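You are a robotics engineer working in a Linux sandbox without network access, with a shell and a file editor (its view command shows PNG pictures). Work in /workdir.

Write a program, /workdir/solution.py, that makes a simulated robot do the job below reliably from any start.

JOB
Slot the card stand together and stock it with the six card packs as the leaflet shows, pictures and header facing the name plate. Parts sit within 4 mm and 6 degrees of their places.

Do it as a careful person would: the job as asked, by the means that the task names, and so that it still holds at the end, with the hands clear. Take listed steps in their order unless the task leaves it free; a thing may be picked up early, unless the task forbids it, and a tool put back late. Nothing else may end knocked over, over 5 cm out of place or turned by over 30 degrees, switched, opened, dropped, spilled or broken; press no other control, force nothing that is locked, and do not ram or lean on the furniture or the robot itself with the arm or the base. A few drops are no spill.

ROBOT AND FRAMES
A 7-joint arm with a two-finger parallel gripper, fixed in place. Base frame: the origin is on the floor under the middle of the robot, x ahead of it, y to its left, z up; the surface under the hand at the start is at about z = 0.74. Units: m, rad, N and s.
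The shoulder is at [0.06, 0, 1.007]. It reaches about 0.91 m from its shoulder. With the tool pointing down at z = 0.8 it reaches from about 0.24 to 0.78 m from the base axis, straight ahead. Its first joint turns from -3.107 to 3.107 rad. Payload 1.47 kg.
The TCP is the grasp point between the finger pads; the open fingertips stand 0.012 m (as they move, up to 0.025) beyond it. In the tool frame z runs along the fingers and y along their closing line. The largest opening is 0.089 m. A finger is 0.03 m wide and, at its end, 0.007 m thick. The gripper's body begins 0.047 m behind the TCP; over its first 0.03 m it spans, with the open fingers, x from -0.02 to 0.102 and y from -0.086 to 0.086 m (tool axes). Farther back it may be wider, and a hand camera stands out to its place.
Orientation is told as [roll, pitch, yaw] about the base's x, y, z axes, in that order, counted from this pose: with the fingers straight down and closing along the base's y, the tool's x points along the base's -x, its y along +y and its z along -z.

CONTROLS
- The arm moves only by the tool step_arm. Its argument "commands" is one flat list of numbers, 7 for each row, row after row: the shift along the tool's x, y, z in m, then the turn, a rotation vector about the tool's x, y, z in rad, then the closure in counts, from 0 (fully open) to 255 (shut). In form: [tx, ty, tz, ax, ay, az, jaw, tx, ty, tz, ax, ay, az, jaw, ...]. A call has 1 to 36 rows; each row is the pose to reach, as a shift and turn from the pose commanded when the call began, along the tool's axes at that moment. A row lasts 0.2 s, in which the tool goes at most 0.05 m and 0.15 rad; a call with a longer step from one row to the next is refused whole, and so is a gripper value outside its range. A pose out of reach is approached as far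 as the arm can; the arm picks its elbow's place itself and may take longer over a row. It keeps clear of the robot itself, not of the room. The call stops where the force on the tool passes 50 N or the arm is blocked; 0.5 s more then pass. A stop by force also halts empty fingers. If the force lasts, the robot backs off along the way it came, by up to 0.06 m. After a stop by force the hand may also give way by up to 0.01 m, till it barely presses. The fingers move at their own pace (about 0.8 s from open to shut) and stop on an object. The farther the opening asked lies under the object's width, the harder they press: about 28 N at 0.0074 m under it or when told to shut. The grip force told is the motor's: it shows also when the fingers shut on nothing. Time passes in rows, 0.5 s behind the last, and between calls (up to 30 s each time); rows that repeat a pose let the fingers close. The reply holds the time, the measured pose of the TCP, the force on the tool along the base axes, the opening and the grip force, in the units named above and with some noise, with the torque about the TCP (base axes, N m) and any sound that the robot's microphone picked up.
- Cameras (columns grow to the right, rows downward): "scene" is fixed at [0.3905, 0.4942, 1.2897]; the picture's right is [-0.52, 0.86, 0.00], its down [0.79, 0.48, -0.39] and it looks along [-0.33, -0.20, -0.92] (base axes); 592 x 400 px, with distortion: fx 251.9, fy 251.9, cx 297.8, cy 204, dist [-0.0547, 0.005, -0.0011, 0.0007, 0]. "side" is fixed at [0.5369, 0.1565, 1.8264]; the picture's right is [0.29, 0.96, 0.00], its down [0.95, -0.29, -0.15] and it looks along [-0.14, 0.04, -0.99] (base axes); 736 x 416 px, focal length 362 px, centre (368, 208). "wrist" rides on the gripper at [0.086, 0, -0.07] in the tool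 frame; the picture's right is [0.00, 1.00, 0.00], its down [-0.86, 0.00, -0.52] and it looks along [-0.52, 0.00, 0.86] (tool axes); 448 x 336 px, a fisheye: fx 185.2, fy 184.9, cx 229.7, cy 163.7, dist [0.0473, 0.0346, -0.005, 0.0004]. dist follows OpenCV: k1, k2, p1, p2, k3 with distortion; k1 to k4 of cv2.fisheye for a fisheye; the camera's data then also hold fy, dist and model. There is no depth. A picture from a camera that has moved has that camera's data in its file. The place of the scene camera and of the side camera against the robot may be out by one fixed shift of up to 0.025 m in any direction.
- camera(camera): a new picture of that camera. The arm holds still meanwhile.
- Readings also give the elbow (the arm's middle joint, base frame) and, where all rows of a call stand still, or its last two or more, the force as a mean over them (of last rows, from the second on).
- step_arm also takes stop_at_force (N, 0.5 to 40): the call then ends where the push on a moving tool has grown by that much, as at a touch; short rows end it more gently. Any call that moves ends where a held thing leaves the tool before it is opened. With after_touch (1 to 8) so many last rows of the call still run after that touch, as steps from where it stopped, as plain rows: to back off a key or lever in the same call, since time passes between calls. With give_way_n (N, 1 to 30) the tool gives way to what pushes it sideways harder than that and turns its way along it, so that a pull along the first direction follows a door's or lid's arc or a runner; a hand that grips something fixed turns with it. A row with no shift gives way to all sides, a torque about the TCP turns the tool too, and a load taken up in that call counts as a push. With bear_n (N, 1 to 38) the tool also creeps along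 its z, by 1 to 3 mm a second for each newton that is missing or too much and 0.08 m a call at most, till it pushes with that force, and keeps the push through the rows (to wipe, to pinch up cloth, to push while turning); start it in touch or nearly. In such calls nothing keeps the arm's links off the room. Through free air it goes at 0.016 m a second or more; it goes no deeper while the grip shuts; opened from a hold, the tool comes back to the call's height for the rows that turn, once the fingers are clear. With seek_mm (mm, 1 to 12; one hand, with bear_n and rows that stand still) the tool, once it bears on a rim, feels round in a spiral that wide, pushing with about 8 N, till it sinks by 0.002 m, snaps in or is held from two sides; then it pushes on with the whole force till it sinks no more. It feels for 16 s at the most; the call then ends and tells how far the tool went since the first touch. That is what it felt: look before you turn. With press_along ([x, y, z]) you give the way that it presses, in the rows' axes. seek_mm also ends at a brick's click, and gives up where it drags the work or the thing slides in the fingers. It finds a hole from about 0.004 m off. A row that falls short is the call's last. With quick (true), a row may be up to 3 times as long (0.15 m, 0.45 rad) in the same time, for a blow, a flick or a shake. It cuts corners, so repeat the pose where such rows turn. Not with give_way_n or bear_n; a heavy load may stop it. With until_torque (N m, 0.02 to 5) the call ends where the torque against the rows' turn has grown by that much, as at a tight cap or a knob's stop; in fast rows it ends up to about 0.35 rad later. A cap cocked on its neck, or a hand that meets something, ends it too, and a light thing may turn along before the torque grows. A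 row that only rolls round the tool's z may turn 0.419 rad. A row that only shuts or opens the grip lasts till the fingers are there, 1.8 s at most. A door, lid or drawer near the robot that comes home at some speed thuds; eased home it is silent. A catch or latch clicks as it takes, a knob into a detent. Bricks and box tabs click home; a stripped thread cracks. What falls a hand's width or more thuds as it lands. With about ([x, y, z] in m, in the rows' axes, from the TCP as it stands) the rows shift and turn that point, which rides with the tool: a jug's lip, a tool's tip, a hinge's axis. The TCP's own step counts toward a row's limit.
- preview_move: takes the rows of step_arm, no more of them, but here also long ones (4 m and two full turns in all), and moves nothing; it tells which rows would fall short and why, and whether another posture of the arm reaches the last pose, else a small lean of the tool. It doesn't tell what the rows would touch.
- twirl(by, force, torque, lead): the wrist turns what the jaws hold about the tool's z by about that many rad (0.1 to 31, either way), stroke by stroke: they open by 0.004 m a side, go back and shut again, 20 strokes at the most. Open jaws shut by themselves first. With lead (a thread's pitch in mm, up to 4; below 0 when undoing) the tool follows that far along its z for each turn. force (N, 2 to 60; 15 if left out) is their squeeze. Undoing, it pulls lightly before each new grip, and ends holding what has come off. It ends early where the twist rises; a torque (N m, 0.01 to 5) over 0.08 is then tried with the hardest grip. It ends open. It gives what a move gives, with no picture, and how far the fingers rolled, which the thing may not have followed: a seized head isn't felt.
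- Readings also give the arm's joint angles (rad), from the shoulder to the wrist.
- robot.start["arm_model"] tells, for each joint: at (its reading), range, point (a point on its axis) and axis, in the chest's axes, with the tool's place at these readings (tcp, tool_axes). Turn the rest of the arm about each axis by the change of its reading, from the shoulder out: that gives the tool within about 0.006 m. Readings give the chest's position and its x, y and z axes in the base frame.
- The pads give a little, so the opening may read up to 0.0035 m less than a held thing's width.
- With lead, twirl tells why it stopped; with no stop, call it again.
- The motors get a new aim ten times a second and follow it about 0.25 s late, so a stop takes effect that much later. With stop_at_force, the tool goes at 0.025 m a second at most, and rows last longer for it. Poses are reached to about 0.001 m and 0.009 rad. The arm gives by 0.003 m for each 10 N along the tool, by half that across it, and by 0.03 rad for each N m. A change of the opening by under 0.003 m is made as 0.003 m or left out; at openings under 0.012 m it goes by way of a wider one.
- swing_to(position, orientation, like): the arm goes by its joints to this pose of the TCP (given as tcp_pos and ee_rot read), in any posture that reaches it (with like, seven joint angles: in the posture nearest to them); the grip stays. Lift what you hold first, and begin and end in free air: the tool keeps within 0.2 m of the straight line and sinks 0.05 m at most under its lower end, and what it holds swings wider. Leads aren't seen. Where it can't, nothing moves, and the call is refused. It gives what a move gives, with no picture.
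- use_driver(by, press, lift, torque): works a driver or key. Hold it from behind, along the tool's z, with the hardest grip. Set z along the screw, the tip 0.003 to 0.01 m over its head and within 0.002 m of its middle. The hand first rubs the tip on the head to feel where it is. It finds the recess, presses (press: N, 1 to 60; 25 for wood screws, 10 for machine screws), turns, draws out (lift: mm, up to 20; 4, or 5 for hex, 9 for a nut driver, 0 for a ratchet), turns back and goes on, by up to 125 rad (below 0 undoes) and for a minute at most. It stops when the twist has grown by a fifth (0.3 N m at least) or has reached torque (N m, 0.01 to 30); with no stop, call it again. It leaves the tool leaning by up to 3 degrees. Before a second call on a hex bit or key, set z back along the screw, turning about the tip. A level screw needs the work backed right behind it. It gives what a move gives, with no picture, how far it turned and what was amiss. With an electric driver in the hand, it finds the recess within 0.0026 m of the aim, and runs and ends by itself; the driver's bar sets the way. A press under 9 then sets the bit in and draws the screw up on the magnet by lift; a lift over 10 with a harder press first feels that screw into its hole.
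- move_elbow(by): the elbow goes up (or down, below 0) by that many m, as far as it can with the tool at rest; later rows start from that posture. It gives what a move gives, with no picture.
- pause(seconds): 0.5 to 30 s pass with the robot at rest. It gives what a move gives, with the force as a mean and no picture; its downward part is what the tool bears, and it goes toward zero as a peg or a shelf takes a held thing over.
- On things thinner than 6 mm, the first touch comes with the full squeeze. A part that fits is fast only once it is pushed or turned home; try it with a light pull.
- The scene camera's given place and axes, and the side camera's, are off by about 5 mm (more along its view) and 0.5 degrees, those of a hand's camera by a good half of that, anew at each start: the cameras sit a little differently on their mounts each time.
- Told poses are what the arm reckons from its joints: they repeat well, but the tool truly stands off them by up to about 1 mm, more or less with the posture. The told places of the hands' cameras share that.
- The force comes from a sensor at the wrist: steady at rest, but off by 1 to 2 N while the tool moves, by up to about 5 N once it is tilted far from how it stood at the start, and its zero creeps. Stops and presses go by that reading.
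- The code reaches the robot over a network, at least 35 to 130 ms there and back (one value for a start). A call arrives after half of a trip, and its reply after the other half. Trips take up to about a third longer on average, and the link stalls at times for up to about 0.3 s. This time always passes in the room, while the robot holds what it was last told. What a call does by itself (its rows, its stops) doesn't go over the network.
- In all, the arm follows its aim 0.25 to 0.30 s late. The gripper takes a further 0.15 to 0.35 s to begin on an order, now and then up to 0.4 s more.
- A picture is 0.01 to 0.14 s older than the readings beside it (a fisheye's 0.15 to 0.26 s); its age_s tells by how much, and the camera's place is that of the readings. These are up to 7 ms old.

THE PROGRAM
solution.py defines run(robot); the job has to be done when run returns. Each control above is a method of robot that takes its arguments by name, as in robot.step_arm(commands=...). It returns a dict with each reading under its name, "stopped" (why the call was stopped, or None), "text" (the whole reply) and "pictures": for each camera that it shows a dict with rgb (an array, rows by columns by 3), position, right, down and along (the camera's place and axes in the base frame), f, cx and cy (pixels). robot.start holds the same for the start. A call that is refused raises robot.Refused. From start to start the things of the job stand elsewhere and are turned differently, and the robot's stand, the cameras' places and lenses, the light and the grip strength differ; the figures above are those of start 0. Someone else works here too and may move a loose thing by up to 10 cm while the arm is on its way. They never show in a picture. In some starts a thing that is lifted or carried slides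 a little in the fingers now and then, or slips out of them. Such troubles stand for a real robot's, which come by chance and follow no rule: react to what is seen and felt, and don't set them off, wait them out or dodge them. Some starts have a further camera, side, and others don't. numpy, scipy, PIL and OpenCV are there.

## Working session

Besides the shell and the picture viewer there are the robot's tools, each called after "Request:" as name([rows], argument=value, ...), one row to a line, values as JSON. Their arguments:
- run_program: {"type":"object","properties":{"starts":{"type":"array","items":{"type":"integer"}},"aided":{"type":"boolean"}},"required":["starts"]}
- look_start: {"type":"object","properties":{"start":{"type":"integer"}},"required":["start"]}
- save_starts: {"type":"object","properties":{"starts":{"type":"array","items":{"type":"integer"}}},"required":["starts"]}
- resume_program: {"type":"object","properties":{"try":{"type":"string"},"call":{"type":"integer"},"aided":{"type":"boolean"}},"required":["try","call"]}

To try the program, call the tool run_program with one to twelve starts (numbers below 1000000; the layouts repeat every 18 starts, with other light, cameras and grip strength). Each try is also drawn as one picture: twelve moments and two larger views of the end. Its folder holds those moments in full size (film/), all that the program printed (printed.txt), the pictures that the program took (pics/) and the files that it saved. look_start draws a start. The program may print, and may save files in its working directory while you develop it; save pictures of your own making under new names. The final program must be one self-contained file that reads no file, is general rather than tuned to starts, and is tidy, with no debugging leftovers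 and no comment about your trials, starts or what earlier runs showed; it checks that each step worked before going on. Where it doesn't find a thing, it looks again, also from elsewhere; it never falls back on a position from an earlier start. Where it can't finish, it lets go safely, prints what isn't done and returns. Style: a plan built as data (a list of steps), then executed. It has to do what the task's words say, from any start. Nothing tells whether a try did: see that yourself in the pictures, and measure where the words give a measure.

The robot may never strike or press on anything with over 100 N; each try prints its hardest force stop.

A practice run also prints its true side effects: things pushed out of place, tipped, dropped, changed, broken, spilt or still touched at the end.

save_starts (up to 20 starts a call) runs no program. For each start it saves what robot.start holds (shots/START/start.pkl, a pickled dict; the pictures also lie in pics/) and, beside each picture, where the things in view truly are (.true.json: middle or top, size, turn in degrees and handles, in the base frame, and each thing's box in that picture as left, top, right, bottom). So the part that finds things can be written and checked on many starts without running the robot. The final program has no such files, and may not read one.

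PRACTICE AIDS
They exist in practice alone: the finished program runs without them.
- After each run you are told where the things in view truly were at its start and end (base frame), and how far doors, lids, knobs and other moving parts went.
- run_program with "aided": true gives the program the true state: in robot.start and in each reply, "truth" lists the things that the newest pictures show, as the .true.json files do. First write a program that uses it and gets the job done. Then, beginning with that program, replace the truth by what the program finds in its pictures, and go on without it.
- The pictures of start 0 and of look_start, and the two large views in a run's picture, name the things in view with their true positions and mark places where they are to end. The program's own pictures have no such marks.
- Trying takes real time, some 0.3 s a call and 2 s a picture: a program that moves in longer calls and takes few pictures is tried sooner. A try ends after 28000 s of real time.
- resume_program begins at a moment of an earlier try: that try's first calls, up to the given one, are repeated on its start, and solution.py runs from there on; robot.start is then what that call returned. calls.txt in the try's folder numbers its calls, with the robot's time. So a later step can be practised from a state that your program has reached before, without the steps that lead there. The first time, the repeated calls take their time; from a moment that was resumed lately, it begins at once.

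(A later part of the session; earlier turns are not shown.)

```bash
cd /workdir && cat src/d_finder.py
```

```text
# ---------------------------------------------------------------- finding things

GROUND = np.stack(np.meshgrid(np.arange(-1.2, 1.3, 0.006), np.arange(-1.2, 1.2, 0.006), MAT), axis=-1)[:, :, 0]
SPACE = np.mgrid[-0.36:0.6:0.009, -0.31:0.34:0.009, 0.002:0.2:0.012].reshape(3, -1).T


def white_of(pictures):
    """The colour of white things, from the brightest pixels that are not burnt out."""
    colours = np.vstack([picture.rgb[::4, ::4].reshape(-1, 3) for picture in pictures])
    colours = colours[colours.max(1) < 235]
    return np.median(colours[colours.min(1) > np.percentile(colours.min(1), 85)], axis=0)


def blue_ground(picture):
    """Which points of the ground the picture shows in the mat's blue."""
    pixels = picture.project(GROUND)
    red, green, blue = np.moveaxis(sample(cv2.blur(picture.rgb, (3, 3)), pixels) / white_of([picture]), -1, 0)
    mask = picture.inside(pixels) & (blue > 1.55 * red + 0.01) & (blue > 1.2 * green)
    return cv2.morphologyEx(mask.astype(np.uint8), cv2.MORPH_OPEN, np.ones((4, 4))) > 0


def mat_frame(points):
    """The frame on the middle of the mat, with y away from the robot, or None if these points do not span it."""
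    fits = []
    for yaw in np.arange(0, 360, 0.25) * DEG:
        low, high = np.percentile(points[::3] @ turn(Z, yaw)[:3, :2], (0.2, 99.8), axis=0)
        if high[0] - low[0] > high[1] - low[1] and low[1] + high[1] > 0:
            fits.append((np.prod(high - low), yaw, low, high))
    _, yaw, low, high = min(fits)
    if (np.abs(high - low - MAT_SIZE) < (0.03, 0.06)).all():
        return turn(Z, yaw) @ shift((low[0] + high[0]) / 2, low[1] + MAT_SIZE[1] / 2, MAT)
    return None


# Each hue is a range of log(red / green) and log(blue / green): its two ends and its width.
HUES = {
    "blue": ((-0.48, 0.72), (-0.22, 0.47), 0.08),
    "white": ((-0.03, 0.02), (0.16, -0.13), 0.07),
    "walnut": ((0.24, -0.1), (0.62, -0.52), 0.08),
    "pine": ((0.21, -0.42), (0.47, -0.8), 0.08),
    "oak": ((0.26, -0.2), (0.8, -1.2), 0.15),
    "plum": ((1.3, 0.62), (1.7, 0.8), 0.12),
    "pink": ((0.62, 0.24), (0.9, 0.33), 0.1),
    "yellow": ((0.27, -1.35), (0.44, -2.7), 0.14),
    "red": ((1.6, 0.15), (2.3, 0.22), 0.25),
}
CARD = ("white", box((-30, 30), (-11, -9), (-30, 30))), (None, box((-20, 20), (-11, -9), (-24, 24)))

# The hue of each thing, and the patches on it that have another.
LOOKS = {
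    "bench": ("white", ("blue", BENCH.boxes[0] + (0 * Z, np.full(3, 0.1 * MM)))),
    "rack": ("oak",),
    "plinth": ("walnut", ("white", box((-50, 50), (-74, -61), (-1, 1)))),
    "left side": ("oak",), "right side": ("oak",), "low rail": ("oak",), "tall rail": ("oak",),
    "header": ("plum", ("white", box((-52, 52), (-3, -2), (89, 114)))),
    "shelf": ("pine",),
    "rose pack": ("pink", *CARD), "sunflower pack": ("yellow", *CARD), "strawberry pack": ("red", *CARD),
}


def hue_numbers(name, points):
    """The hue at points on a thing, as its number; one past the last for what has no one hue."""
    ground, *patches = LOOKS.get(name, (None,))
    hues = [*HUES, None]
    numbers = np.full(len(points), hues.index(ground))
    for hue, (middle, half) in patches:
        numbers[(np.abs(points - middle) < half).all(1)] = hues.index(hue)
    return numbers


def skin(family):
    """Points spread evenly over a thing and what rides on it, in no order, with their normals and hues."""
    rows = []
    for body in family:
        boxes, seat = body.shape.boxes, inverse(family[0].pose) @ body.pose
        areas = np.cumsum(np.repeat(4 * np.prod(boxes[:, 1], axis=1, keepdims=True) / boxes[:, 1], 2))
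        ranks = np.linspace(0, 1, int(areas[-1] / (4 * MM) ** 2))
        steps = np.outer(np.arange(len(ranks)) + 0.5, 1.1673039782614 ** -np.arange(1.0, 5)) % 1
        faces = np.searchsorted(areas, steps[:, 3] * areas[-1])
        normals = np.eye(3)[faces // 2 % 3] * (faces % 2 * 2 - 1)[:, None]
        points = boxes[faces // 6, 0] + boxes[faces // 6, 1] * np.where(normals == 0, 2 * steps[:, :3] - 1, normals)
        bare = ~(np.abs((points + 0.1 * MM * normals)[:, None] - boxes[:, 0]) < boxes[:, 1]).all(2).any(1)
        rows.append(np.column_stack([apply(seat, points), normals @ seat[:3, :3].T, hue_numbers(body.name, points), ranks])[bare])
    rows = np.vstack(rows)
    rows = rows[np.argsort(rows[:, 7])]
    rows = rows[rows[:, 6] < len(HUES)]
    return rows[:, :3], rows[:, 3:6], rows[:, 6].astype(int)


class Sight:
    """What a picture shows that the known things do not account for."""

    def __init__(self, picture, white, things):
        self.picture, self.rays = picture, picture.rays().reshape(-1, 3)
        light = np.log(cv2.GaussianBlur(picture.rgb, (0, 0), 0.8) / white + 0.004).reshape(-1, 3)
        chroma = light[:, ::2] - light[:, 1:2]
        self.hues = np.ones((len(HUES) + 1, len(chroma)), np.float32)
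        for k, (start, end, width) in enumerate(HUES.values()):
            way, off = np.subtract(end, start), chroma - start
            off -= np.clip(off @ way / (way @ way), 0, 1)[:, None] * way
            self.hues[k] = 1 / (1 + ((off ** 2).sum(1) / width ** 2) ** 2)
        self.vague = 0.3 - 0.6 * self.hues[2:-1].max(0)
        self.depth = np.where(picture.inside(picture.grid()), 9.0, 0.0).ravel()
        self.known, self.faces = 1 - self.hues[5:-1].max(0), np.zeros(len(chroma), np.float32)
        self.cover(None, picture.hand.pose, hand_boxes(picture.width)[:-2] + (0 * Z, np.full(3, 2 * MM)))
        for body in things:
            self.cover(body.name, body.pose, body.shape.boxes)

    def cover(self, name, pose, boxes):
        """Takes a known thing into account: it hides what is behind it and explains its own hue."""
        eye = apply(inverse(pose), self.picture.pose[:3, 3])
        for middle, half in boxes:
            towards = pose[:3, :3] @ (middle - eye)
            clear = towards @ towards - half @ half
            index = np.flatnonzero(self.rays @ towards > (np.sqrt(clear) if clear > 0 else -np.inf))
            ways = self.rays[index] @ pose[:3, :3] + 1e-12
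            through, across = (middle - eye) / ways, half / np.abs(ways)
            near = (through - across).max(1)
            hit = (near > 0) & (near < (through + across).min(1)) & (near < self.depth[index])
            index, points = index[hit], eye + ways[hit] * near[hit, None]
            self.depth[index], self.known[index] = near[hit], self.hues[hue_numbers(name, points), index]
            plain = name in LOOKS and name not in PRINTS
            self.faces[index] = plain * (self.faces.max() + 1 + (through - across)[hit].argmax(1))

    def lookup(self, local):
        """For points in the camera's frame: their pixels' numbers, their distances and whether they show."""
        height, width = self.picture.rgb.shape[:2]
        column, row = np.moveaxis(self.picture.pixels(local) + 0.5, -1, 0).astype(int)
        index = row.clip(0, height - 1) * width + column.clip(0, width - 1)
        distance = np.sqrt(np.einsum("...j,...j", local, local))
        return index, distance, distance < self.depth[index] + 0.004

    def gains(self, index, hues):
        """How much better than the known things these hues fit at these pixels, and how far that can be told."""
        own, known = self.hues[hues, index], self.known[index]
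        return own - known + (1 - own) * (1 - known) * self.vague[index], 1 - own * known

    def strange_edges(self):
        """For each pixel: whether a new edge could be told there, how far off the nearest one is, in pixels,
        and the normal of the plane through that edge and the eye, in the camera's frame."""
        picture, size = self.picture, self.picture.rgb.shape[:2]
        light = np.log(cv2.GaussianBlur(picture.rgb, (0, 0), 0.6) + 3)
        slope = ((np.gradient(light, axis=1) + 1j * np.gradient(light, axis=0)) ** 2).sum(-1)
        slope = cv2.GaussianBlur(slope.real, (0, 0), 0.9) + 1j * cv2.GaussianBlur(slope.imag, (0, 0), 0.9)
        strength, angle = np.sqrt(np.abs(slope)).astype(np.float32), np.angle(slope) / 2
        across = np.dstack([np.cos(angle), np.sin(angle)])
        ridge = strength >= np.maximum(*(sample(strength, picture.grid() + way * across) for way in (1, -1)))
        faces = self.faces.reshape(size)
        telling = (faces > 0) & (cv2.morphologyEx(faces, cv2.MORPH_GRADIENT, np.ones((3, 3))) == 0)
        edges = telling & ridge & (strength > 0.03 + 2 * np.median(strength[telling])) & (self.hues[0].reshape(size) < 0.7)
        rays = (self.rays @ picture.pose[:3, :3]).reshape(*size, 3)
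        along = np.gradient(rays, axis=0) * across[..., :1] - np.gradient(rays, axis=1) * across[..., 1:]
        distance, nearest = distance_transform_edt(~edges, return_indices=True)
        return telling.ravel(), distance.ravel(), unit(np.cross(rays, along))[tuple(nearest)].reshape(-1, 3)


class Hunt:
    """The search for one thing, with what rides on it, in what the pictures leave unexplained."""

    def __init__(self, sights, family, bench):
        self.sights, self.shape, self.bench = sights, family[0].shape, bench
        self.points, self.normals, self.hues = skin(family)
        self.middle = (self.points.min(0) + self.points.max(0)) / 2
        self.random = np.random.default_rng(len(sights))
        self.level, self.tried = True, []

    def gain(self, poses, count):
        """How much of the pictures the thing would explain in each pose, and what part that is of all that would show."""
        total, most = np.zeros((2, len(poses)))
        for sight in self.sights:
            seen = inverse(sight.picture.pose) @ poses
            turned = seen[:, :3, :3].transpose(0, 2, 1)
            local = self.points[:count] @ turned + seen[:, None, :3, 3]
            index, distance, shows = sight.lookup(local)
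            gain, telling = sight.gains(index, self.hues[:count])
            weight = shows * (-np.einsum("npj,npj->np", local, self.normals[:count] @ turned) / distance).clip(0)
            total, most = total + (weight * gain).mean(1), most + (weight * telling).mean(1)
        return total, total / (most + 0.1)

    def merits(self, poses, count):
        total, purity = self.gain(poses, count)
        return total * np.abs(purity) ** 1.5

    def grounded(self, poses):
        floor = MAT - (poses[..., 2, :3] @ self.points[:300].T).min(-1)
        poses[..., 2, 3] = floor if self.level else np.maximum(floor - 0.007, poses[..., 2, 3])
        return poses

    def seeds(self, count):
        """Random poses through the places that show the thing's hue from all sides."""
        space = apply(self.bench, SPACE[SPACE[:, 2] < 0.1] if self.level else SPACE)
        votes = np.zeros(len(space))
        for sight in self.sights:
            index, _, shows = sight.lookup(apply(inverse(sight.picture.pose), space))
            gain, _ = sight.gains(index, np.bincount(self.hues).argmax())
            votes += shows * np.where(gain < 0, 2 * gain, gain)
        chances = (votes - 0.25 * votes.max()).clip(1e-9)
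        poses = np.tile(np.eye(4), (count, 1, 1))
        if self.level:
            yaws = Rotation.from_rotvec(np.outer(self.random.uniform(0, 2 * np.pi, count), Z)).as_matrix()
            poses[:, :3, :3] = yaws @ self.random.choice(LIES[self.shape], count)[:, :3, :3]
        else:
            poses[:, :3, :3] = Rotation.from_quat(self.random.normal(size=(count, 4))).as_matrix()
        through = np.einsum("nij,nj->ni", poses[:, :3, :3], self.random.choice(self.points, count))
        poses[:, :3, 3] = self.random.choice(space, count, p=chances / chances.sum()) - through
        return self.grounded(poses)

    def climb(self, poses, sizes, count):
        """Improves each pose by random moves of these sizes."""
        freedom, tries = ((1, 1, 0, 0, 0, 18), 16) if self.level else ((1, 1, 1, 18, 18, 18), 32)
        for size in sizes:
            steps = size * self.random.normal(size=(len(poses), tries, 6)) * freedom
            steps *= self.random.random(steps.shape) < 0.7 * (np.arange(tries) > 0)[:, None]
            turns = Rotation.from_rotvec(steps[..., 3:].reshape(-1, 3)).as_matrix().reshape(-1, tries, 3, 3)
            moved = np.repeat(poses[:, None], tries, axis=1)
            moved[..., :3, :3] = turns @ moved[..., :3, :3]
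            moved[..., :3, 3] += steps[..., :3] + (poses[:, None] - moved)[..., :3, :3] @ self.middle
            merits = self.merits(self.grounded(moved).reshape(-1, 4, 4), count).reshape(-1, tries)
            poses = moved[np.arange(len(poses)), merits.argmax(1)]
        return poses

    def best(self, poses, count, keep):
        """The best of these poses on the bench, leaving out those that fill the same space as a better or a tried one."""
        spread, kept = np.diag(2 * self.points.std(0)), list(self.tried)

        def bulk(pose):
            return np.c_[pose[:3, :3] @ spread @ pose[:3, :3].T, apply(pose, self.middle)]

        bulks = [bulk(pose) for pose in kept]
        for pose in poses[np.argsort(-self.merits(poses, count))[:20 * keep]]:
            fresh = not bulks or np.linalg.norm(np.array(bulks) - bulk(pose), axis=(1, 2)).min() > 0.014
            if fresh and apply(inverse(self.bench) @ pose, self.middle)[0] > SPACE[0, 0] and len(kept) < len(self.tried) + keep:
                kept.append(pose)
                bulks.append(bulk(pose))
        return np.array(kept[len(self.tried):]).reshape(-1, 4, 4)

    def flipped(self, poses):
        """Each pose with its half turns, which fill about the same space."""
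        flips = [shift(*self.middle) @ turn(axis, np.pi) @ shift(*-self.middle) for axis in (0 * Z, Z, X, Y)]
        return (poses[:, None] @ np.array(flips[:2 if self.shape in FIXTURES else 4])).reshape(-1, 4, 4)

    def candidates(self, level):
        """A few new poses that fit the hues well: flat on the bench, or else in any way."""
        self.level = level
        poses = self.best(self.seeds(4000 if level else 9000), 60, 40)
        poses = self.best(self.climb(poses, np.geomspace(0.015, 0.005, 6), 80), 300, 8)
        poses = self.best(self.climb(self.flipped(poses), np.geomspace(0.008, 0.003, 5), 160), 600, 6)
        poses = self.climb(poses, np.geomspace(0.004, 0.001, 5), 400)
        self.tried += list(poses)
        return poses


class Trace(Hunt):
    """The same search by edges instead of hues, for wood that has fallen on wood."""

    def __init__(self, sights, family, bench):
        super().__init__(sights, family, bench)
        self.maps = [sight.strange_edges() for sight in sights]
        self.order = self.random.permutation(len(self.shape.points))

    def merits(self, poses, count):
        """How much more of the thing's edges would lie on new edges in the pictures than by chance."""
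        shape, chosen, total = self.shape, self.order[:count], np.zeros(len(poses))
        for sight, (telling, off, planes) in zip(self.sights, self.maps):
            seen = inverse(sight.picture.pose) @ poses
            turned = seen[:, :3, :3].transpose(0, 2, 1)
            local, tangents = shape.points[chosen] @ turned + seen[:, None, :3, 3], shape.tangents[chosen] @ turned
            index, distance, shows = sight.lookup(local)
            facing = np.minimum(*(np.einsum("npj,npj->np", local, shape.normals[chosen, k] @ turned) for k in (0, 1))) < 0
            length = np.sqrt(1.001 - (np.einsum("npj,npj->np", local, tangents) / distance) ** 2)
            askew = np.einsum("npj,npj->np", planes[index], tangents) / length
            match = 1 / (1 + (off[index] / 1.5) ** 2 + (askew / 0.15) ** 2)
            total += (shows * facing * telling[index] * length * (match - 0.15)).mean(1)
        return total

    def wires(self):
        """Points in space, with their directions, that lie on new edges in three pictures or more."""
        points = []
        for sight, (_, off, _) in zip(self.sights, self.maps):
            if (off == 0).any():
                index, eye = self.random.choice(np.flatnonzero(off == 0), 60000), sight.picture.pose[:3, 3]
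                distance = sight.depth[index] - 0.004 - 0.2 * self.random.random(len(index)) ** 2
                points.append(eye + sight.rays[index] * distance[:, None])
        points, normals = np.vstack([*points, Z]), []
        for sight, (_, off, planes) in zip(self.sights, self.maps):
            index, _, shows = sight.lookup(apply(inverse(sight.picture.pose), points))
            normals.append((shows & (off[index] < 1.1))[:, None] * planes[index] @ sight.picture.pose[:3, :3].T)
        normals = np.stack(normals, axis=1)
        likely = np.argsort(-normals.any(2).sum(1))[:20000]
        points, normals = points[likely], normals[likely]
        spread, axes = np.linalg.eigh(normals.transpose(0, 2, 1) @ normals)
        votes = (normals.any(2) * (np.abs(normals @ axes[..., :1])[..., 0] < 0.07)).sum(1) + spread[:, 1].clip(0, 0.3)
        best = np.argsort(-votes)[:1500]
        return points[best], axes[best, :, 0]

    def seeds(self, count):
        """Random poses that lay an edge of the thing along such a point."""
        points, ways = self.wires()
        wire, own = self.random.integers(len(points), size=count), self.random.choice(self.order, count)
        frames = []
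        for first in (ways[wire] * self.random.choice((1, -1), (count, 1)), self.shape.tangents[own]):
            second = unit(np.cross(first, self.random.normal(size=(count, 3))))
            frames.append(np.stack([first, second, np.cross(first, second)], axis=2))
        poses = np.tile(np.eye(4), (count, 1, 1))
        poses[:, :3, :3] = frames[0] @ frames[1].transpose(0, 2, 1)
        poses[:, :3, 3] = points[wire] - np.einsum("nij,nj->ni", poses[:, :3, :3], self.shape.points[own])
        return poses


def leeway(body, along, across):
    """The give of a thing, in mm and degrees alike: as it slides on a level face, and as it lifts or tips."""
    up = np.abs(body.pose[2, :3])
    across *= body.shape not in FIXTURES
    return give(*(along + (across - along) * up), *(across + (along - across) * up))


def settled(body):
    """The pose of a thing made to rest flat on the table, the mat or the plinth, or None if it does not."""
    pose = body.pose
    down = np.abs(pose[2, :3]).argmax()
    axis = np.cross(pose[:3, down] * np.sign(pose[2, down]), Z)
    pose = frame(turn(axis, 1)[:3, :3] @ pose[:3, :3], pose[:3, 3])
    drop = min((level - lowest(pose, body.shape.boxes) for level in (TABLE, MAT, MAT + 0.018)), key=abs)
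    return shift(z=drop) @ pose if np.linalg.norm(axis) < 2 * DEG and abs(drop) < 2.5 * MM else None


def find(sights, family, things, hints=()):
    """Looks for a thing in the pictures, first where hinted, and puts it where it fits best. Tells whether it fits well."""
    body, pictures, hunt = family[0], [sight.picture for sight in sights], Hunt(sights, family, things[0].pose)
    rivals = [Hunt(sights, [Body(name, PACK, body.pose)], hunt.bench) for name in PRINTS if body.shape is PACK]
    trials = [(0, 0, 0, body.pose, 0)]

    def weigh(poses, tipping):
        for pose in poses:
            body.put(pose)
            for size in (4, 1.5):
                found = sum(fit(pictures, family, things + family, {body: leeway(body, size, tipping * size)}).values())
            (total,), (purity,) = hunt.gain(body.pose[None], 1500)
            purity *= all(rival.gain(body.pose[None], 1500)[0] < total + 0.01 for rival in rivals)
            sound = share(found) * (purity > 0.08 and found[0].sum() > 25 and not amiss(found, 0.6))
            trials.append((total * sound ** 4, sound, len(trials), body.pose, purity))

    weigh(hints, 0.5)
    for level in (True, body.shape in FIXTURES) * 2:
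        if max(trials)[1] < 0.82:
            poses = hunt.candidates(level)
            weigh(poses[:2] if body.shape in FIXTURES else poses, 0.7 if level else 1)
    if body.shape in STANCES and max(trials)[1]:
        weigh(hunt.flipped(max(trials)[3][None])[1:], 1)
    poses = np.array([max(trials)[3], max(trials)[3] @ HALF_TURN])
    body.put(poses[hunt.merits(poses, 5000).argmax() if body.shape in (PLINTH, PACK, HEADER) else 0])
    body.found = trials
    return max(trials)[1] > 0.68


# The ink of each picture in tenths, every ten degrees clockwise from the top on two circles (mm).
# The sunflower's heart sits a little above the middle.
PRINTS = {
    "rose pack": {19: "000288870000000005775000000057770000", 23: "000028710000000001660000000007710000"},
    "sunflower pack": {8: "999999999887665555555556678899999999", 9: "999998876555555555555555555567889999"},
    "strawberry pack": {19: "338700999986600757077799980067675207", 23: "017110023001010200004268757043041000"},
}
CLOCK = np.array([(np.sin(a), 0, np.cos(a)) for a in np.arange(36) * 10 * DEG])
SQUARE = CLOCK / np.abs(CLOCK).max(1, keepdims=True)


def true_turn(pictures, body, things):
    """The turn that brings a pack's pose in line with its printed front, or None if the pictures ask for none."""
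    circles, hue = PRINTS[body.name], np.array(HUES[LOOKS[body.name][0]][0])
    spots = np.vstack([*(radius * CLOCK for radius in circles), 27 * SQUARE, 34 * SQUARE]) * MM - 0.0102 * Y
    inks, scores = np.array([list(map(int, circle)) for circle in circles.values()]) / 10, np.zeros((2, 4))
    for picture, (side, flip) in itertools.product(pictures, enumerate((np.eye(4), HALF_TURN))):
        pose, eye = body.pose @ flip, picture.pose[:3, 3]
        points, sight = apply(pose, spots), pose[:3, 3] - eye
        pixels, facing = picture.project(points), unit(sight) @ pose[:3, 1]
        shows = (picture.inside(pixels) & in_view(picture, points, [b for b in things if b is not body])).reshape(4, 36)
        rim, sharpness = shows[2] & shows[3], facing / np.linalg.norm(sight)
        if facing < 0.25 or rim.sum() < 8:
            continue
        colours = sample(picture.rgb, pixels.reshape(4, 36, 2)) + 0.5
        tint = np.log(colours[3, rim] / colours[2, rim])
        framed = np.median((tint[:, ::2] - tint[:, 1:2]) @ hue) / (hue @ hue)
        scores[side] += min(1, 0.3 * sharpness) * np.clip(5 * framed - 1, -1, 1)
        paper = np.max([np.roll(colours[2, :, 1] * shows[2], k) for k in range(-2, 3)], axis=0)
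        clear = shows[:2] & (paper > 0)
        if framed > 0.2 and clear.any(1).all():
            def pattern(ink):
                return np.concatenate([row[ok] - row[ok].mean() for row, ok in zip(ink, clear)])
            seen = pattern(-np.minimum(colours[:2, :, 1] / (paper + 1e-6), 1))
            misfits = np.array([((seen - pattern(np.roll(inks, 9 * k, axis=1))) ** 2).sum() for k in range(4)])
            scores[side] -= min(1, 0.15 * sharpness) ** 2 * clear.mean() * (misfits - misfits.min()) / (72 * inks.var())
    scores[0] += 0.15
    scores[:, 0] += 0.05
    side, quarter = np.unravel_index(scores.argmax(), scores.shape)
    true_turn.scores = scores
    return (np.eye(4), HALF_TURN)[side] @ QUARTERS[quarter] if side or quarter else None
```

```bash
cd /workdir && cat src/e_room.py src/f_grips.py src/g_arm.py src/h_plan.py
```

```text
# ---------------------------------------------------------------- room for the hand

class Room:
    """The boxes that the hand has to keep clear of."""

    def __init__(self, bodies):
        self.bodies = bodies
        self.axes = np.array([body.pose[:3, :3] for body in bodies for _ in body.shape.boxes])
        self.middles = np.concatenate([apply(body.pose, body.shape.boxes[:, 0]) for body in bodies])
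        self.halves = np.concatenate([body.shape.boxes[:, 1] for body in bodies])

    def gap(self, pose, boxes, enough=0.03):
        """The least distance between these boxes and the room; below zero where they overlap."""
        spans = self.middles - apply(pose, boxes[:, 0])[:, None]
        outside = np.maximum(np.abs(np.einsum("nmj,mjk->nmk", spans, self.axes)) - self.halves, 0)
        mine, theirs = np.nonzero(np.linalg.norm(outside, axis=2) - np.linalg.norm(boxes[:, 1], axis=1)[:, None] < enough)
        if not len(mine):
            return enough
        other = np.einsum("ji,pjk->pki", pose[:3, :3], self.axes[theirs])
        own = np.broadcast_to(np.eye(3), other.shape)
        axes = np.concatenate([own, other, np.cross(own[:, :, None], other[:, None]).reshape(-1, 9, 3)], axis=1)
        length = np.linalg.norm(axes, axis=2)
        distance = np.abs(np.einsum("paj,pj->pa", axes, spans[mine, theirs] @ pose[:3, :3]))
        distance -= np.einsum("paj,pj->pa", np.abs(axes), boxes[mine, 1])
        distance -= np.einsum("pak,pk->pa", np.abs(np.einsum("paj,pkj->pak", axes, other)), self.halves[theirs])
        return min(enough, np.where(length > 0.05, distance / (length + 1e-9), -1).max(1).min())

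    def arm_gap(self, tool):
        """The same for the wrist and the forearm, less an allowance for the elbow's swing."""
        return min(self.gap(pose, boxes, 0.04) for pose, boxes in arm_links(tool)) - 0.01


def to_polar(tool):
    """A tool pose as radius, bearing and height, its lean and its spin, the last two as the arm sees them."""
    x, y, _ = tool[:3, 3] - SHOULDER
    bearing = np.arctan2(y, x)
    rotation = turn(Z, -bearing) @ tool @ DOWN
    axis = np.cross(Z, rotation[:3, 2])
    lean = unit(axis) * np.arctan2(np.linalg.norm(axis), rotation[2, 2])
    spin = wrap(yaw_of(turn(lean, -1) @ rotation) - np.pi)
    return np.array([np.hypot(x, y), bearing, tool[2, 3], lean[0], lean[1], spin])


def from_polar(polar):
    radius, bearing, height, lean_x, lean_y, spin = polar
    return flat(SHOULDER[0], 0, height, bearing) @ shift(radius) @ turn((lean_x, lean_y, 0), 1) @ turn(Z, spin + np.pi) @ DOWN


def within_reach(polar, spare=0.01):
    """The pose, drawn in towards the shoulder as far as the arm needs."""
    polar = np.array(polar)
    while reach_left(from_polar(polar)) < spare and polar[0] > 0.3:
        polar[0] -= 0.003
    return from_polar(polar)


def line(start, end, stride=0.02):
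    """Poses along the straight way from one pose to another."""
    distance, angle = apart(start, end)
    count = int(max(distance / stride, angle / (4 * stride))) + 1
    step = untwist(inverse(start) @ end)
    return [start @ twist(step * k / count) for k in range(1, count + 1)]


def strain(tools):
    """How awkward poses are for the arm: leaning, stretched out, folded up or at the end of the wrist's turn."""
    spans = (tools[..., :3, 3] - SHOULDER) * (1, 1, 0)
    outward, across, along = unit(spans), tools[..., :3, 0], tools[..., :3, 2]
    lean = lean_of(tools)
    spin = np.abs(np.arctan2(np.cross(outward, across)[..., 2], (outward * across).sum(-1)))
    room_behind = np.linalg.norm(spans, axis=-1) - 0.35 * (outward * along).sum(-1)
    spare = reach_left(tools)
    cost = (lean / (45 * DEG)) ** 2 + 2 * np.clip(1 - spare / 0.015, 0, 1) + 2 * np.clip((spin / DEG - 160) / 12, 0, 1)
    cost = cost + 30 * np.clip(0.4 - room_behind, 0, None) * np.clip(lean / (20 * DEG), 0, 1) ** 2
    return np.where((lean > 66 * DEG) | (spare < MM) | (across[..., 2] < -0.6), np.inf, cost)


def vantage(eye, target, spins, squint=17 * DEG):
    """The easiest tool pose from which the camera looks from about this place at the target, past the fingers."""
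    along = unit(np.subtract(target, eye))
    poses = []
    for spin in spins:
        inward = -turn(Z, np.arctan2(eye[1], eye[0] - SHOULDER[0]) + spin * DEG)[:3, 0]
        down = unit(inward - along * (inward @ along))
        wanted = frame(np.array([np.cross(down, along), down, along]).T, eye) @ turn(X, -squint) @ inverse(CAMERA)
        pose = within_reach(to_polar(wanted), 0.015)
        poses.append((strain(pose) + 15 * apart(pose, wanted)[0] + abs(spin) / 300, spin, pose))
    return min(poses)[2]


def arch_over(start, end, height, spin_from):
    """Three legs: up to a height, across round the shoulder, and down. The wrist stays within its turn."""
    first, last = to_polar(start), to_polar(end)
    first[5] = spin_from
    spare = min(0.01, reach_left(start), reach_left(end)) - 1e-4
    corners = [first, first.copy(), last.copy(), last]
    corners[1][2], corners[2][2] = max(height, first[2]), max(height, last[2])
    legs = []
    for a, b in zip(corners, corners[1:]):
        count = int(np.linalg.norm((b - a) * (1, 0.65, 1, 0.25, 0.25, 0.18)) / 0.015 + 0.95)
        legs.append([within_reach(a + (b - a) * k / count, spare) for k in range(1, count + 1)])
    return legs


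def route(room, load, start, end, spin_from, floor):
    """The lowest way above a floor that keeps the load, boxes with their seats on the tool, clear of the room."""
    def gap(tool):
        return min(room.arm_gap(tool), *(room.gap(tool @ seat, boxes) for seat, boxes in load))

    needs = min(gap(start), 0.003) - 1.5 * MM, 0.025, min(gap(end), 0.003) - 1.5 * MM
    hang = max(tool[2, 3] - lowest(tool @ seat, boxes) for tool in (start, end) for seat, boxes in load)
    for height in np.arange(max(floor + hang, min(start[2, 3], end[2, 3])), 1.3, 0.015):
        legs = arch_over(start, end, height, spin_from)
        if all(gap(pose) >= needs[k] for k in (1, 0, 2) for pose in legs[k]):
            return legs
    raise Trouble("there is no free way")


# ---------------------------------------------------------------- grips

PAD = np.array([(x, 0, z) for x in np.arange(-14.5, 15) for z in np.arange(-29.5, 0)]) * MM


def grips(block, axis, anchor, tilts, depths, offsets=(0,), cost=0.0, copies=(np.eye(4),)):
    """Grips that close on a block along an axis, leaning about that axis, with the tips a depth past an anchor.

    A grip is the tool's pose in the thing's frame, the width between the pads and a cost, which
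    grows as the pads touch less of the block.
    """
    middle, half = box(*block)
    closing, width = np.eye(3)[axis], 2 * half[axis]
    found = []
    for tilt, side, depth, offset in itertools.product(tilts, (1, -1), depths, offsets):
        along = turn(closing, tilt * DEG)[:3, :3] @ -Z
        axes = np.array([np.cross(side * closing, along), side * closing, along]).T
        tips = frame(axes, np.multiply(anchor, MM)) @ shift(offset * MM, 0, depth * MM)
        touching = PAD[(np.abs(apply(tips, PAD) - middle) < half).all(1)]
        if len(touching) >= 45 and touching.std(0).sum() > 6 * MM:
            weakness = 25 / np.sqrt(len(touching)) + abs(offset) / 20
            found += [(copy @ tips @ shift(z=-fingertip(width)), width, cost + weakness) for copy in copies]
    return found


def panel_grips(height):
    return grips(((-98, 98), PLY, (0, height)), 1, (0, 0, height), range(-30, 31, 10), (14, 19))


TILTS = (-62, -55, -45, -35, -25, -15, 0, 15, 25, 35, 45, 55, 62)
SIDE_GRIPS = grips((PLY, (5, 65), (11.5, 110)), 0, (0, 19, 110), (-10, 0, 10), (18,))
GRIPS = {
    LEFT_SIDE: SIDE_GRIPS,
    RIGHT_SIDE: SIDE_GRIPS,
    LOW_RAIL: panel_grips(38),
    TALL_RAIL: panel_grips(72),
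    HEADER: panel_grips(125),
    SHELF: (grips(DIVIDER, 0, (0, 0, 53), TILTS, (4, 9, 15, 25), (-12, -6, 0, 6, 12))
            + grips(DIVIDER, 0, (0, 0, 30), (-120, -90, -60, -45, 45, 60, 90, 120), (0, 8), cost=1)
            + grips(DIVIDER, 1, (0, 0, 45), TILTS, (4, 10, 20), (-10, 0, 10))),
    PACK: (grips(PACK_BLOCK, 0, (0, 0, 38), TILTS, (7, 12, 20), (-10, -5, 0, 5, 10), copies=QUARTERS)
           + grips(PACK_BLOCK, 0, (0, 0, 0), (-135, -120, -105, -90, -75, -60, -45, 45, 60, 75, 90, 105, 120, 135),
                   (-4, 0, 6), cost=1, copies=QUARTERS[:2])
           + grips(PACK_BLOCK, 1, (0, 0, 38), TILTS, (15, 28), (-15, 0, 15), copies=QUARTERS)),
}
GRIPS = {shape: [np.array(column) for column in zip(*rows)] for shape, rows in GRIPS.items()}


def opening(width, tight=False):
    """How wide the fingers open to take a thing of this width, or to let it go in a tight place."""
    return min(FULL_OPENING, width + (0.004 if tight and width > 0.012 else 0.012 if tight else 0.016))


class Spot:
    """A pose where a thing rests or is to rest, and what each grip costs there.

    way lists the offsets, in the base frame, by which the thing comes down to it;
    back is the side from which the camera sees little of it.
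    """

    def __init__(self, room, shape, pose, way=(0.03 * Z,), taking=False, back=np.zeros(3)):
        self.room, self.shape, self.pose, self.way, self.taking = room, shape, pose, way, taking
        self.itself = Room([Body("", shape, pose)])
        self.tools = pose @ GRIPS[shape][0]
        self.guess = np.max([strain(tools) for tools in (self.tools, shift(*way[0]) @ self.tools, self.tools @ shift(z=-0.045))], axis=0)
        self.guess += np.maximum(self.tools[:, :3, 0] @ back, 0)
        self.known = {}

    def cost(self, grip):
        if grip not in self.known:
            self.known[grip] = self.guess[grip] + self.tightness(grip)
        return self.known[grip]

    def tightness(self, grip):
        tool, width = self.tools[grip], GRIPS[self.shape][1][grip]
        hand = hand_boxes(opening(width) if self.taking else max(width, opening(0.005, True)))
        if self.itself.gap(tool, hand_boxes(opening(width, True))) < 1.5 * MM:
            return np.inf
        least = np.inf
        for pose in [tool, *(tool @ shift(z=-back) for back in (0.012, 0.025, 0.045)), *(shift(*w) @ tool for w in self.way)]:
            least = min(least, self.room.gap(pose, hand, 0.008))
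            if least < (1.5 if self.taking else 0.4) * MM:
                return np.inf
        if min(self.room.arm_gap(tool @ shift(z=-back)) for back in (0, 0.045)) < 0.003:
            return np.inf
        return 3 * (1 - least / 0.008) ** 2


def best_grip(start, goals):
    """The cheapest grip that suits a spot and one of the goals: its cost, its number and that goal."""
    guesses = GRIPS[start.shape][2] + start.guess + np.array([goal.guess for goal in goals])
    best = (np.inf, None, None)
    for k, grip in zip(*np.unravel_index(np.argsort(guesses, axis=None), guesses.shape)):
        if guesses[k, grip] >= best[0]:
            break
        if np.isfinite(start.cost(grip)):
            cost = GRIPS[start.shape][2][grip] + start.cost(grip) + goals[k].cost(grip)
            if cost < best[0]:
                best = (cost, grip, goals[k])
    return best


def mat_stops(room, shape, bench):
    """Free places on the mat to set a thing down for a new grip: a spot to put it on and one to take it from."""
    probe = np.array([box((-25, 25), (-25, 25), (12, 100))])
    places = [bench @ shift(x, y) for x in np.arange(-0.34, 0.35, 0.015) for y in np.arange(-0.24, 0.15, 0.015)]
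    loose = Room([body for body in room.bodies if body.shape is not BENCH])

    def merit(place):
        radius = np.linalg.norm((place[:3, 3] - SHOULDER)[:2])
        return loose.gap(place, probe, 0.06) - 0.35 * max(0, abs(radius - 0.56) - 0.08) - 0.01 * abs(radius - 0.56)

    def on_mat(pose):
        middle, half = shape.boxes[0]
        seen = inverse(bench) @ pose
        return (np.abs(apply(seen, middle)[:2]) + np.abs(seen[:2, :3]) @ half < MAT_SIZE / 2 - 0.005).all()

    places, stops = sorted(places, key=merit, reverse=True)[:250], []
    for rest, yaw in itertools.product(RESTS[shape], range(0, 360, 30)):
        chosen = []
        for pose in (place @ turn(Z, yaw * DEG) @ rest for place in places):
            if all(np.linalg.norm((pose - other)[:3, 3]) > 0.07 for other in chosen):
                chosen += [pose] if on_mat(pose) and loose.gap(pose, shape.boxes) > 0.015 else []
            if len(chosen) == 4:
                break
        stops += [(Spot(room, shape, pose), Spot(room, shape, pose, taking=True)) for pose in chosen]
    return stops


def rack_stops(room, shape, rack):
    """The same for a panel, in the free slots of the rack: upright, or on its end."""
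    others = Room([body for body in room.bodies if body is not rack])
    poses = [rack.pose @ shift(*slot[:3, 3]) @ flip @ stance
             for _, slot in RACK_SLOTS for flip in (np.eye(4), HALF_TURN) for stance in STANCES[shape]]
    return [(Spot(room, shape, pose, (0.022 * Z,)), Spot(room, shape, pose, taking=True))
            for pose in poses if others.gap(pose, shape.boxes) > 0.005]


def plan_grip(start, goals, stops, direct=True):
    """The first grip and goal of the cheapest way to one of the goals, with as few stopovers as will do."""
    best = best_grip(start, goals) if direct else (np.inf, None, None)
    if best[0] < 7.5:
        return best[1:]
    stops, onward = stops(), {goal: 0.0 for goal in goals}
    for _ in range(3):
        last, onward = onward, {}
        for put, take in stops:
            if put not in last:
                cost, _, goal = best_grip(take, list(last))
                if goal:
                    onward[put] = last[goal] + cost
        ways = [(cost + onward[put], grip, put) for put in onward for cost, grip, _ in [best_grip(start, [put])]]
        best = min([best, *ways], key=lambda way: way[0])
        if best[2] or not onward:
            break
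    return best[1:]


# ---------------------------------------------------------------- the arm

class Arm:
    """Moves the tool and keeps track of where it was told to be (aim) and where it is (tool)."""

    def __init__(self, robot):
        self.robot, self.reading = robot, robot.start
        self.jaw, self.holding, self.correction = 0.0, None, np.eye(4)
        self.aim = self.tool

    @property
    def told(self):
        return frame(Rotation.from_euler("xyz", self.reading["ee_rot"]).as_matrix(), self.reading["tcp_pos"]) @ DOWN

    @property
    def tool(self):
        return self.correction @ self.told

    @property
    def width(self):
        return self.reading["width"]

    @property
    def spin(self):
        """The wrist's spin as in to_polar, but counted on past half a turn where the last joint is."""
        joint = -self.reading["joint angles"][6]
        return joint + wrap(to_polar(self.aim)[5] - joint)

    def correct(self, tool):
        """Takes note of where the tool truly is."""
        self.aim = tool @ inverse(self.tool) @ self.aim
        self.correction = tool @ inverse(self.told)

    def call(self, control, **arguments):
        try:
            return getattr(self.robot, control)(**arguments)
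        except self.robot.Refused as refusal:
            raise Trouble(f"the robot refused: {refusal}") from refusal

    def send(self, poses, **options):
        """One call. Gives why it stopped, or None."""
        back = inverse(self.aim)
        rows = [float(value) for pose in poses for value in (*untwist(back @ pose), self.jaw)]
        self.reading = self.call("step_arm", commands=rows, **options)
        distance, angle = apart(self.tool, poses[-1])
        stopped = self.reading["stopped"] or ("it fell short" if distance > 0.005 or angle > 0.04 else None)
        if not stopped:
            self.aim = poses[-1]
        elif "stop_at_force" in options:
            way = untwist(back @ poses[-1])
            self.aim = self.aim @ twist(way * ((back @ self.tool)[:3, 3] @ way[:3]) / (way[:3] @ way[:3]))
        if stopped and ("stop_at_force" not in options or apart(self.aim, self.tool)[0] > 0.003):
            self.aim = self.tool
        if self.holding and ("left the tool" in (stopped or "") or self.width < max(self.holding - 0.002, self.holding / 2)):
            self.holding = None
            raise Trouble("the part slipped out of the fingers")
        return stopped

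    def follow(self, poses, speed):
        """Goes through the poses, easing in and out, at most at this speed in m/s."""
        poses = [self.aim, *poses]
        steps = [untwist(inverse(a) @ b) for a, b in zip(poses, poses[1:])]
        marks = np.cumsum([0] + [max(np.linalg.norm(s[:3]), 0.2 * np.linalg.norm(s[3:]), 1e-6) for s in steps])
        stride, at, k, rows = 0.0, 0.0, 0, []
        while at < marks[-1]:
            stride = min(0.2 * speed, 0.028, stride + 0.006, 0.003 + np.sqrt(0.01 * (marks[-1] - at)))
            at = min(at + stride, marks[-1])
            k = min(np.searchsorted(marks, at, "right"), len(steps)) - 1
            rows.append(poses[k] @ twist(steps[k] * (at - marks[k]) / (marks[k + 1] - marks[k])))
        rows.append(poses[-1])
        for first in range(0, len(rows), 36):
            stopped = self.send(rows[first:first + 36])
            if stopped:
                raise Trouble(f"a move stopped: {stopped}")
        self.aim = self.aim @ twist(0.3 * untwist(inverse(self.aim) @ self.tool))

    def move(self, pose, speed=0.06):
        self.follow([pose], speed)

    def feel(self, pose, force, speed=0.025):
        """Goes straight to the pose unless it meets this force; tells whether it did."""
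        poses = line(self.aim, pose, 0.2 * speed)
        return any(self.send(poses[first:first + 36], stop_at_force=force) for first in range(0, len(poses), 36))

    def open_to(self, width):
        self.jaw, self.holding = float(np.clip(255 * (1 - width / FULL_OPENING), 0, 255)), None
        self.send([self.aim] * 2)

    def raise_elbow(self):
        if abs(self.reading["joint angles"][2]) > 0.5:
            self.reading = self.call("move_elbow", by=0.3)

    def unwind(self):
        """Swings back into the plain posture, high above the bench, if the shoulder has wound itself up."""
        if abs(self.reading["joint angles"][2]) > 1.4:
            polar, spin = to_polar(self.aim), np.clip(self.spin, -2.5, 2.5)
            self.follow(arch_over(self.aim, self.aim, 1.1, self.spin)[0] or [self.aim], 0.14)
            pose = from_polar((0.45, polar[1], 1.12, 0, 0, spin))
            angles = Rotation.from_matrix((pose @ DOWN)[:3, :3]).as_euler("xyz")
            self.reading = self.call("swing_to", position=pose[:3, 3].tolist(), orientation=angles.tolist(),
                                     like=[float(polar[1]), -0.1, 0, 1.7, 0, 1.5, float(-spin)])
            self.correction, self.aim = np.eye(4), pose

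    def look(self, mount):
        return Picture(self.call("camera", camera="wrist")["pictures"]["wrist"], mount, self.width)


# ---------------------------------------------------------------- the plan

# place: in mm from the middle of the plinth's top, with the name plate towards -y.
# aim: how far from that place to steer. way: where the part pauses on its way down, from the aim.
Step = namedtuple("Step", "action part place aim way reversible", defaults=("", None, (0, 0, 0), (), False))
TIERS = (("rose", 35, 74), ("sunflower", 0, 40), ("strawberry", -35, 6))
FITTINGS = [
    Step("fit", "left side", (-85, 0, -11), way=((0, 0, 22),)),
    Step("fit", "right side", (85, 0, -11), way=((0, 0, 22),)),
    Step("fit", "low rail", (0, -52.5, 2.7), way=((0, 0, 39),), reversible=True),
    Step("fit", "tall rail", (0, -17.5, 2.7), way=((0, 0, 73),), reversible=True),
    Step("fit", "tall rail", (0, 17.5, 36.7), way=((0, 0, 73),), reversible=True),
    Step("fit", "header", (0, 52.5, 70.7), way=((0, 0, 73),)),
    *(Step("fit", "shelf", (0, y, z), (0, 0.8, 0), ((0, -5, 70), (0, -5, 44), (0, 0, 42)), True) for _, y, z in TIERS),
    *(Step("fit", f"{kind} pack", (42 * side, y, z + 43), (1.5 * side, 0, 2.5), ((0, 0, 62),))
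      for kind, y, z in TIERS for side in (-1, 1)),
]
PLAN = [Step("survey"), Step("gather"), *FITTINGS, Step("inspect")]
```

```bash
cd /workdir && cat src/i_eyes.py
```

```text
# ---------------------------------------------------------------- keeping track of the bench

SWAY = give(1.2, 1.2, 0.8, 0.1, 0.1, 0.1)
MOUNTING = give(2, 2, 2, 0.4, 0.4, 0.4)
SEATED = give(0.7, 0.7, 0.4, 0.7, 0.7, 0.5)
STANDING = give(0.4, 0.4, 0, 0, 0, 0.2)

# Where the camera goes to survey the bench, and what it looks at, in the bench's frame.
VIEWS = (((0.15, -0.22, 0.36), (0.17, -0.18)), ((0.38, -0.25, 0.34), (0.33, -0.15)), ((0.43, -0.02, 0.34), (0.33, -0.07)),
         ((0.15, 0.04, 0.34), (0.22, -0.03)), ((-0.12, 0.0, 0.36), (-0.12, -0.06)), ((-0.31, -0.19, 0.36), (-0.24, -0.14)))


def looseness(body):
    """How far a thing at rest may be from where it is thought to be."""
    return SEATED if body.parent else leeway(body, 1.5, 1.5 if settled(body) is None else 0.3)


class Watcher:
    """Moves the hand and its camera about, and keeps a picture of the bench in mind."""

    def __init__(self, robot):
        self.arm = Arm(robot)
        self.mount = Body("camera", None, CAMERA)
        self.things, self.missing, self.placed = [], [], {}
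        self.bench = self.rack = self.plinth = self.white = self.held = None

    def room(self, *without):
        return Room([body for body in self.things if body not in without])

    def loose(self):
        return [body for body in self.things if body.shape in GRIPS and body.parent is None]

    def movable(self):
        """The things that may move by themselves: not the bench, nor the parts that later ones have built in."""
        built_in = [body for body in list(self.placed.values())[:-1] if body.shape is not PACK]
        return [body for body in self.things[2:] if body not in built_in]

    def go(self, pose, speed=0.14, floor=MAT + 0.085):
        arm = self.arm
        load = [(np.eye(4), hand_boxes(round(arm.width, 3)))]
        arm.correct(arm.told)
        if self.held:
            load.append((self.held.local, self.held.shape.boxes))
        else:
            arm.unwind()
        up, across, down = route(self.room(self.held), load, arm.aim, pose, arm.spin, floor)
        if lean_of(pose) > 30 * DEG and down:
            arm.follow([arm.aim, *up, *across], speed)
            arm.raise_elbow()
            up = across = []
        arm.follow([*up, *across, *down, pose], speed)
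        arm.raise_elbow()

    def spread(self, width):
        """Sets the opening, after lifting the hand as far as that needs."""
        room, arm = self.room(), self.arm
        lifts = [shift(z=height) @ arm.aim for height in np.arange(0, 0.1, 0.01)]
        clear = next((pose for pose in lifts if room.gap(pose, hand_boxes(width)) > 0.003), lifts[0])
        if clear is not lifts[0]:
            arm.move(clear)
        arm.open_to(width)

    def look(self):
        picture = self.arm.look(self.mount)
        if self.held:
            self.held.parent = picture.hand
        return picture

    def measure(self, free):
        """Takes a picture, places the hand by all that it shows, and fits what is free."""
        picture = self.look()
        found = fit([picture], self.things[2:], self.things, {picture.hand: SWAY, **free})
        self.arm.correct(picture.hand.pose)
        return picture, found

    def views(self, poses):
        """Pictures from those of these poses that the hand can get to."""
        pictures = []
        for pose in poses:
            if min(self.room().gap(pose, hand_boxes(0.004)), self.room().arm_gap(pose)) > 0.027:
                self.go(pose, floor=MAT + 0.17)
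                pictures.append(self.look())
        return pictures

    def circle(self, target, spins=(-100, 0, 100), height=0.27):
        """Pictures of a place from several sides."""
        bearing = np.arctan2(target[1], target[0] - SHOULDER[0])
        eyes = {spin: target + height * Z + 0.11 * turn(Z, bearing + spin * DEG)[:3, 0] for spin in spins}
        return self.views(vantage(eyes[spin], target, (spin,)) for spin in sorted(spins, reverse=bool(self.arm.spin > 0)))

    def tour(self, spins=range(-150, 151, 30)):
        bench = self.bench.pose
        return self.views(vantage(apply(bench, eye), apply(bench, (*target, 0)), spins) for eye, target in VIEWS)

    def find_bench(self):
        """Looks down from high up till it has seen the whole mat. Gives the last picture."""
        blue, bearing = blue_ground(self.look()), to_polar(self.arm.aim)[1]
        for swing in (0, 0, 25, -25, 60, -60, 100, -100):
            if blue.sum() > 300:
                bearing = np.arctan2(*(GROUND[blue].mean(0) - SHOULDER)[1::-1])
            eye = apply(flat(SHOULDER[0], 0, 1.2, np.clip(bearing + swing * DEG, -2.6, 2.6)), 0.44 * X)
            pose = vantage(eye, eye - Z, (0,), 0)
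            self.arm.follow(sum(arch_over(self.arm.aim, pose, 1.09, self.arm.spin), []), 0.16)
            picture = self.look()
            blue |= blue_ground(picture)
            pose = mat_frame(GROUND[blue]) if blue.sum() > 2000 else None
            if pose is not None:
                self.bench = Body("bench", BENCH, pose)
                self.things = [self.bench, Body("leaflet", LEAFLET, pose @ LEAFLET_PLACE)]
                return picture
        raise Trouble("the mat is nowhere to be seen")

    def adjust(self, pictures, mount=False):
        """Fits all things, and the hand in each picture, to these pictures."""
        free = {self.mount: MOUNTING} if mount else {}
        free.update({picture.hand: 0.6 * SWAY for picture in pictures})
        free.update({body: looseness(body) for body in self.movable()})
        return fit(pictures, self.things[2:], self.things, free)

    def lose(self, body):
        """Notes that a thing, with what rides on it, is not where it was."""
        self.missing.append([body] + [other for other in self.things if body in other.chain()[1:]])
        self.things = [other for other in self.things if other not in self.missing[-1]]

    def hints(self, body):
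        """Where a lost thing is likely to be: where it was, and the slots and places that take it."""
        poses = [body.pose] if body.pose[2, 3] else []
        if body.shape in GRIPS and body.shape not in RESTS:
            poses += [self.rack.pose @ slot for name, slot in RACK_SLOTS if name == body.name]
            poses += [self.place(step) for step in FITTINGS if step.part == body.name]
        return poses

    def place(self, step):
        return self.plinth.pose @ shift(*np.multiply(step.place, MM))

    def in_place(self, step, body, distance, angle):
        middle = shift(*body.shape.boxes[:, 0].mean(0))
        flips = (np.eye(4), HALF_TURN)[:1 + step.reversible]
        return any(np.less(apart(self.place(step) @ flip @ middle, body.pose @ middle), (distance, angle)).all() for flip in flips)

    def read(self, pictures, body):
        """Sets a pack's pose right by its print. Tells whether it had been wrong."""
        change = true_turn(pictures, body, self.things) if body.shape is PACK else None
        if change is not None:
            body.local = body.local @ change
        return change is not None

    def locate(self, pictures):
        """Searches these pictures for what is missing, for as long as that finds more."""
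        found = []
        while self.missing:
            sights, count = [Sight(picture, self.white, self.things) for picture in pictures], len(found)
            for family in list(self.missing):
                body, before = family[0], family[0].pose
                if find(sights, family, self.things, self.hints(body)):
                    self.missing.remove(family)
                    self.things += family
                    found.append((body, before))
                    for sight, member in itertools.product(sights, family):
                        sight.cover(member.name, member.pose, member.shape.boxes)
                else:
                    body.put(before)
            if len(found) == count:
                break
        for body, before in found:
            pose = settled(body)
            body.put(body.pose if pose is None else pose)
            if body.shape is PACK:
                body.put(max((body.pose @ quarter for quarter in QUARTERS), key=lambda pose: pose[:3, 2] @ before[:3, 2]))
                self.read(pictures, body)

    def search(self, pictures):
        """Locates what is missing, and looks from other places while something is not found."""
        self.locate(pictures)
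        for spins in ((-30, 0, 30), (-120, 120)):
            if self.missing:
                pictures = pictures + self.tour(spins)
                self.locate(pictures)
        return pictures

    def survey(self):
        self.arm.open_to(0.004)
        pictures = [self.find_bench(), *self.tour()]
        self.white = white_of(pictures)
        fit(pictures, self.things, self.things,
            {self.bench: give(6, 6, 0, 0, 0, 1), self.things[1]: give(6, 6, 1, 1, 0, 1), self.mount: MOUNTING})
        self.rack, self.plinth = Body("rack", RACK, np.eye(4)), Body("plinth", PLINTH, np.eye(4))
        self.missing = [[self.rack, *(Body(name, SHAPES[name], slot, self.rack) for name, slot in RACK_SLOTS)], [self.plinth]]
        pictures = self.search(pictures)
        if self.missing:
            raise Trouble(f"the {self.missing[0][0].name} is nowhere to be seen")
        pictures += self.circle(self.plinth.pose[:3, 3])
        self.adjust(pictures, mount=True)
        self.missing = [[Body(step.part, SHAPES[step.part], np.eye(4))] for step in FITTINGS[::-1] if SHAPES[step.part] in RESTS]
        self.adjust(self.search(pictures), mount=True)

    def take_stock(self, target):
        """Looks round a place, finds again what has moved, and notes which parts are still in the stand."""
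        self.spread(0.004)
        pictures = self.circle(target)
        for body, found in self.adjust(pictures).items():
            if body in self.movable() and amiss(found, 0.6 if body in self.loose() else 0.45):
                self.lose(body)
        self.adjust(self.search(pictures))
        for step, body in list(self.placed.items()):
            if body in self.things and self.in_place(step, body, 0.008, 10 * DEG):
                body.put(body.pose, self.plinth)
            else:
                body.put(self.placed.pop(step).pose)
        return pictures
```

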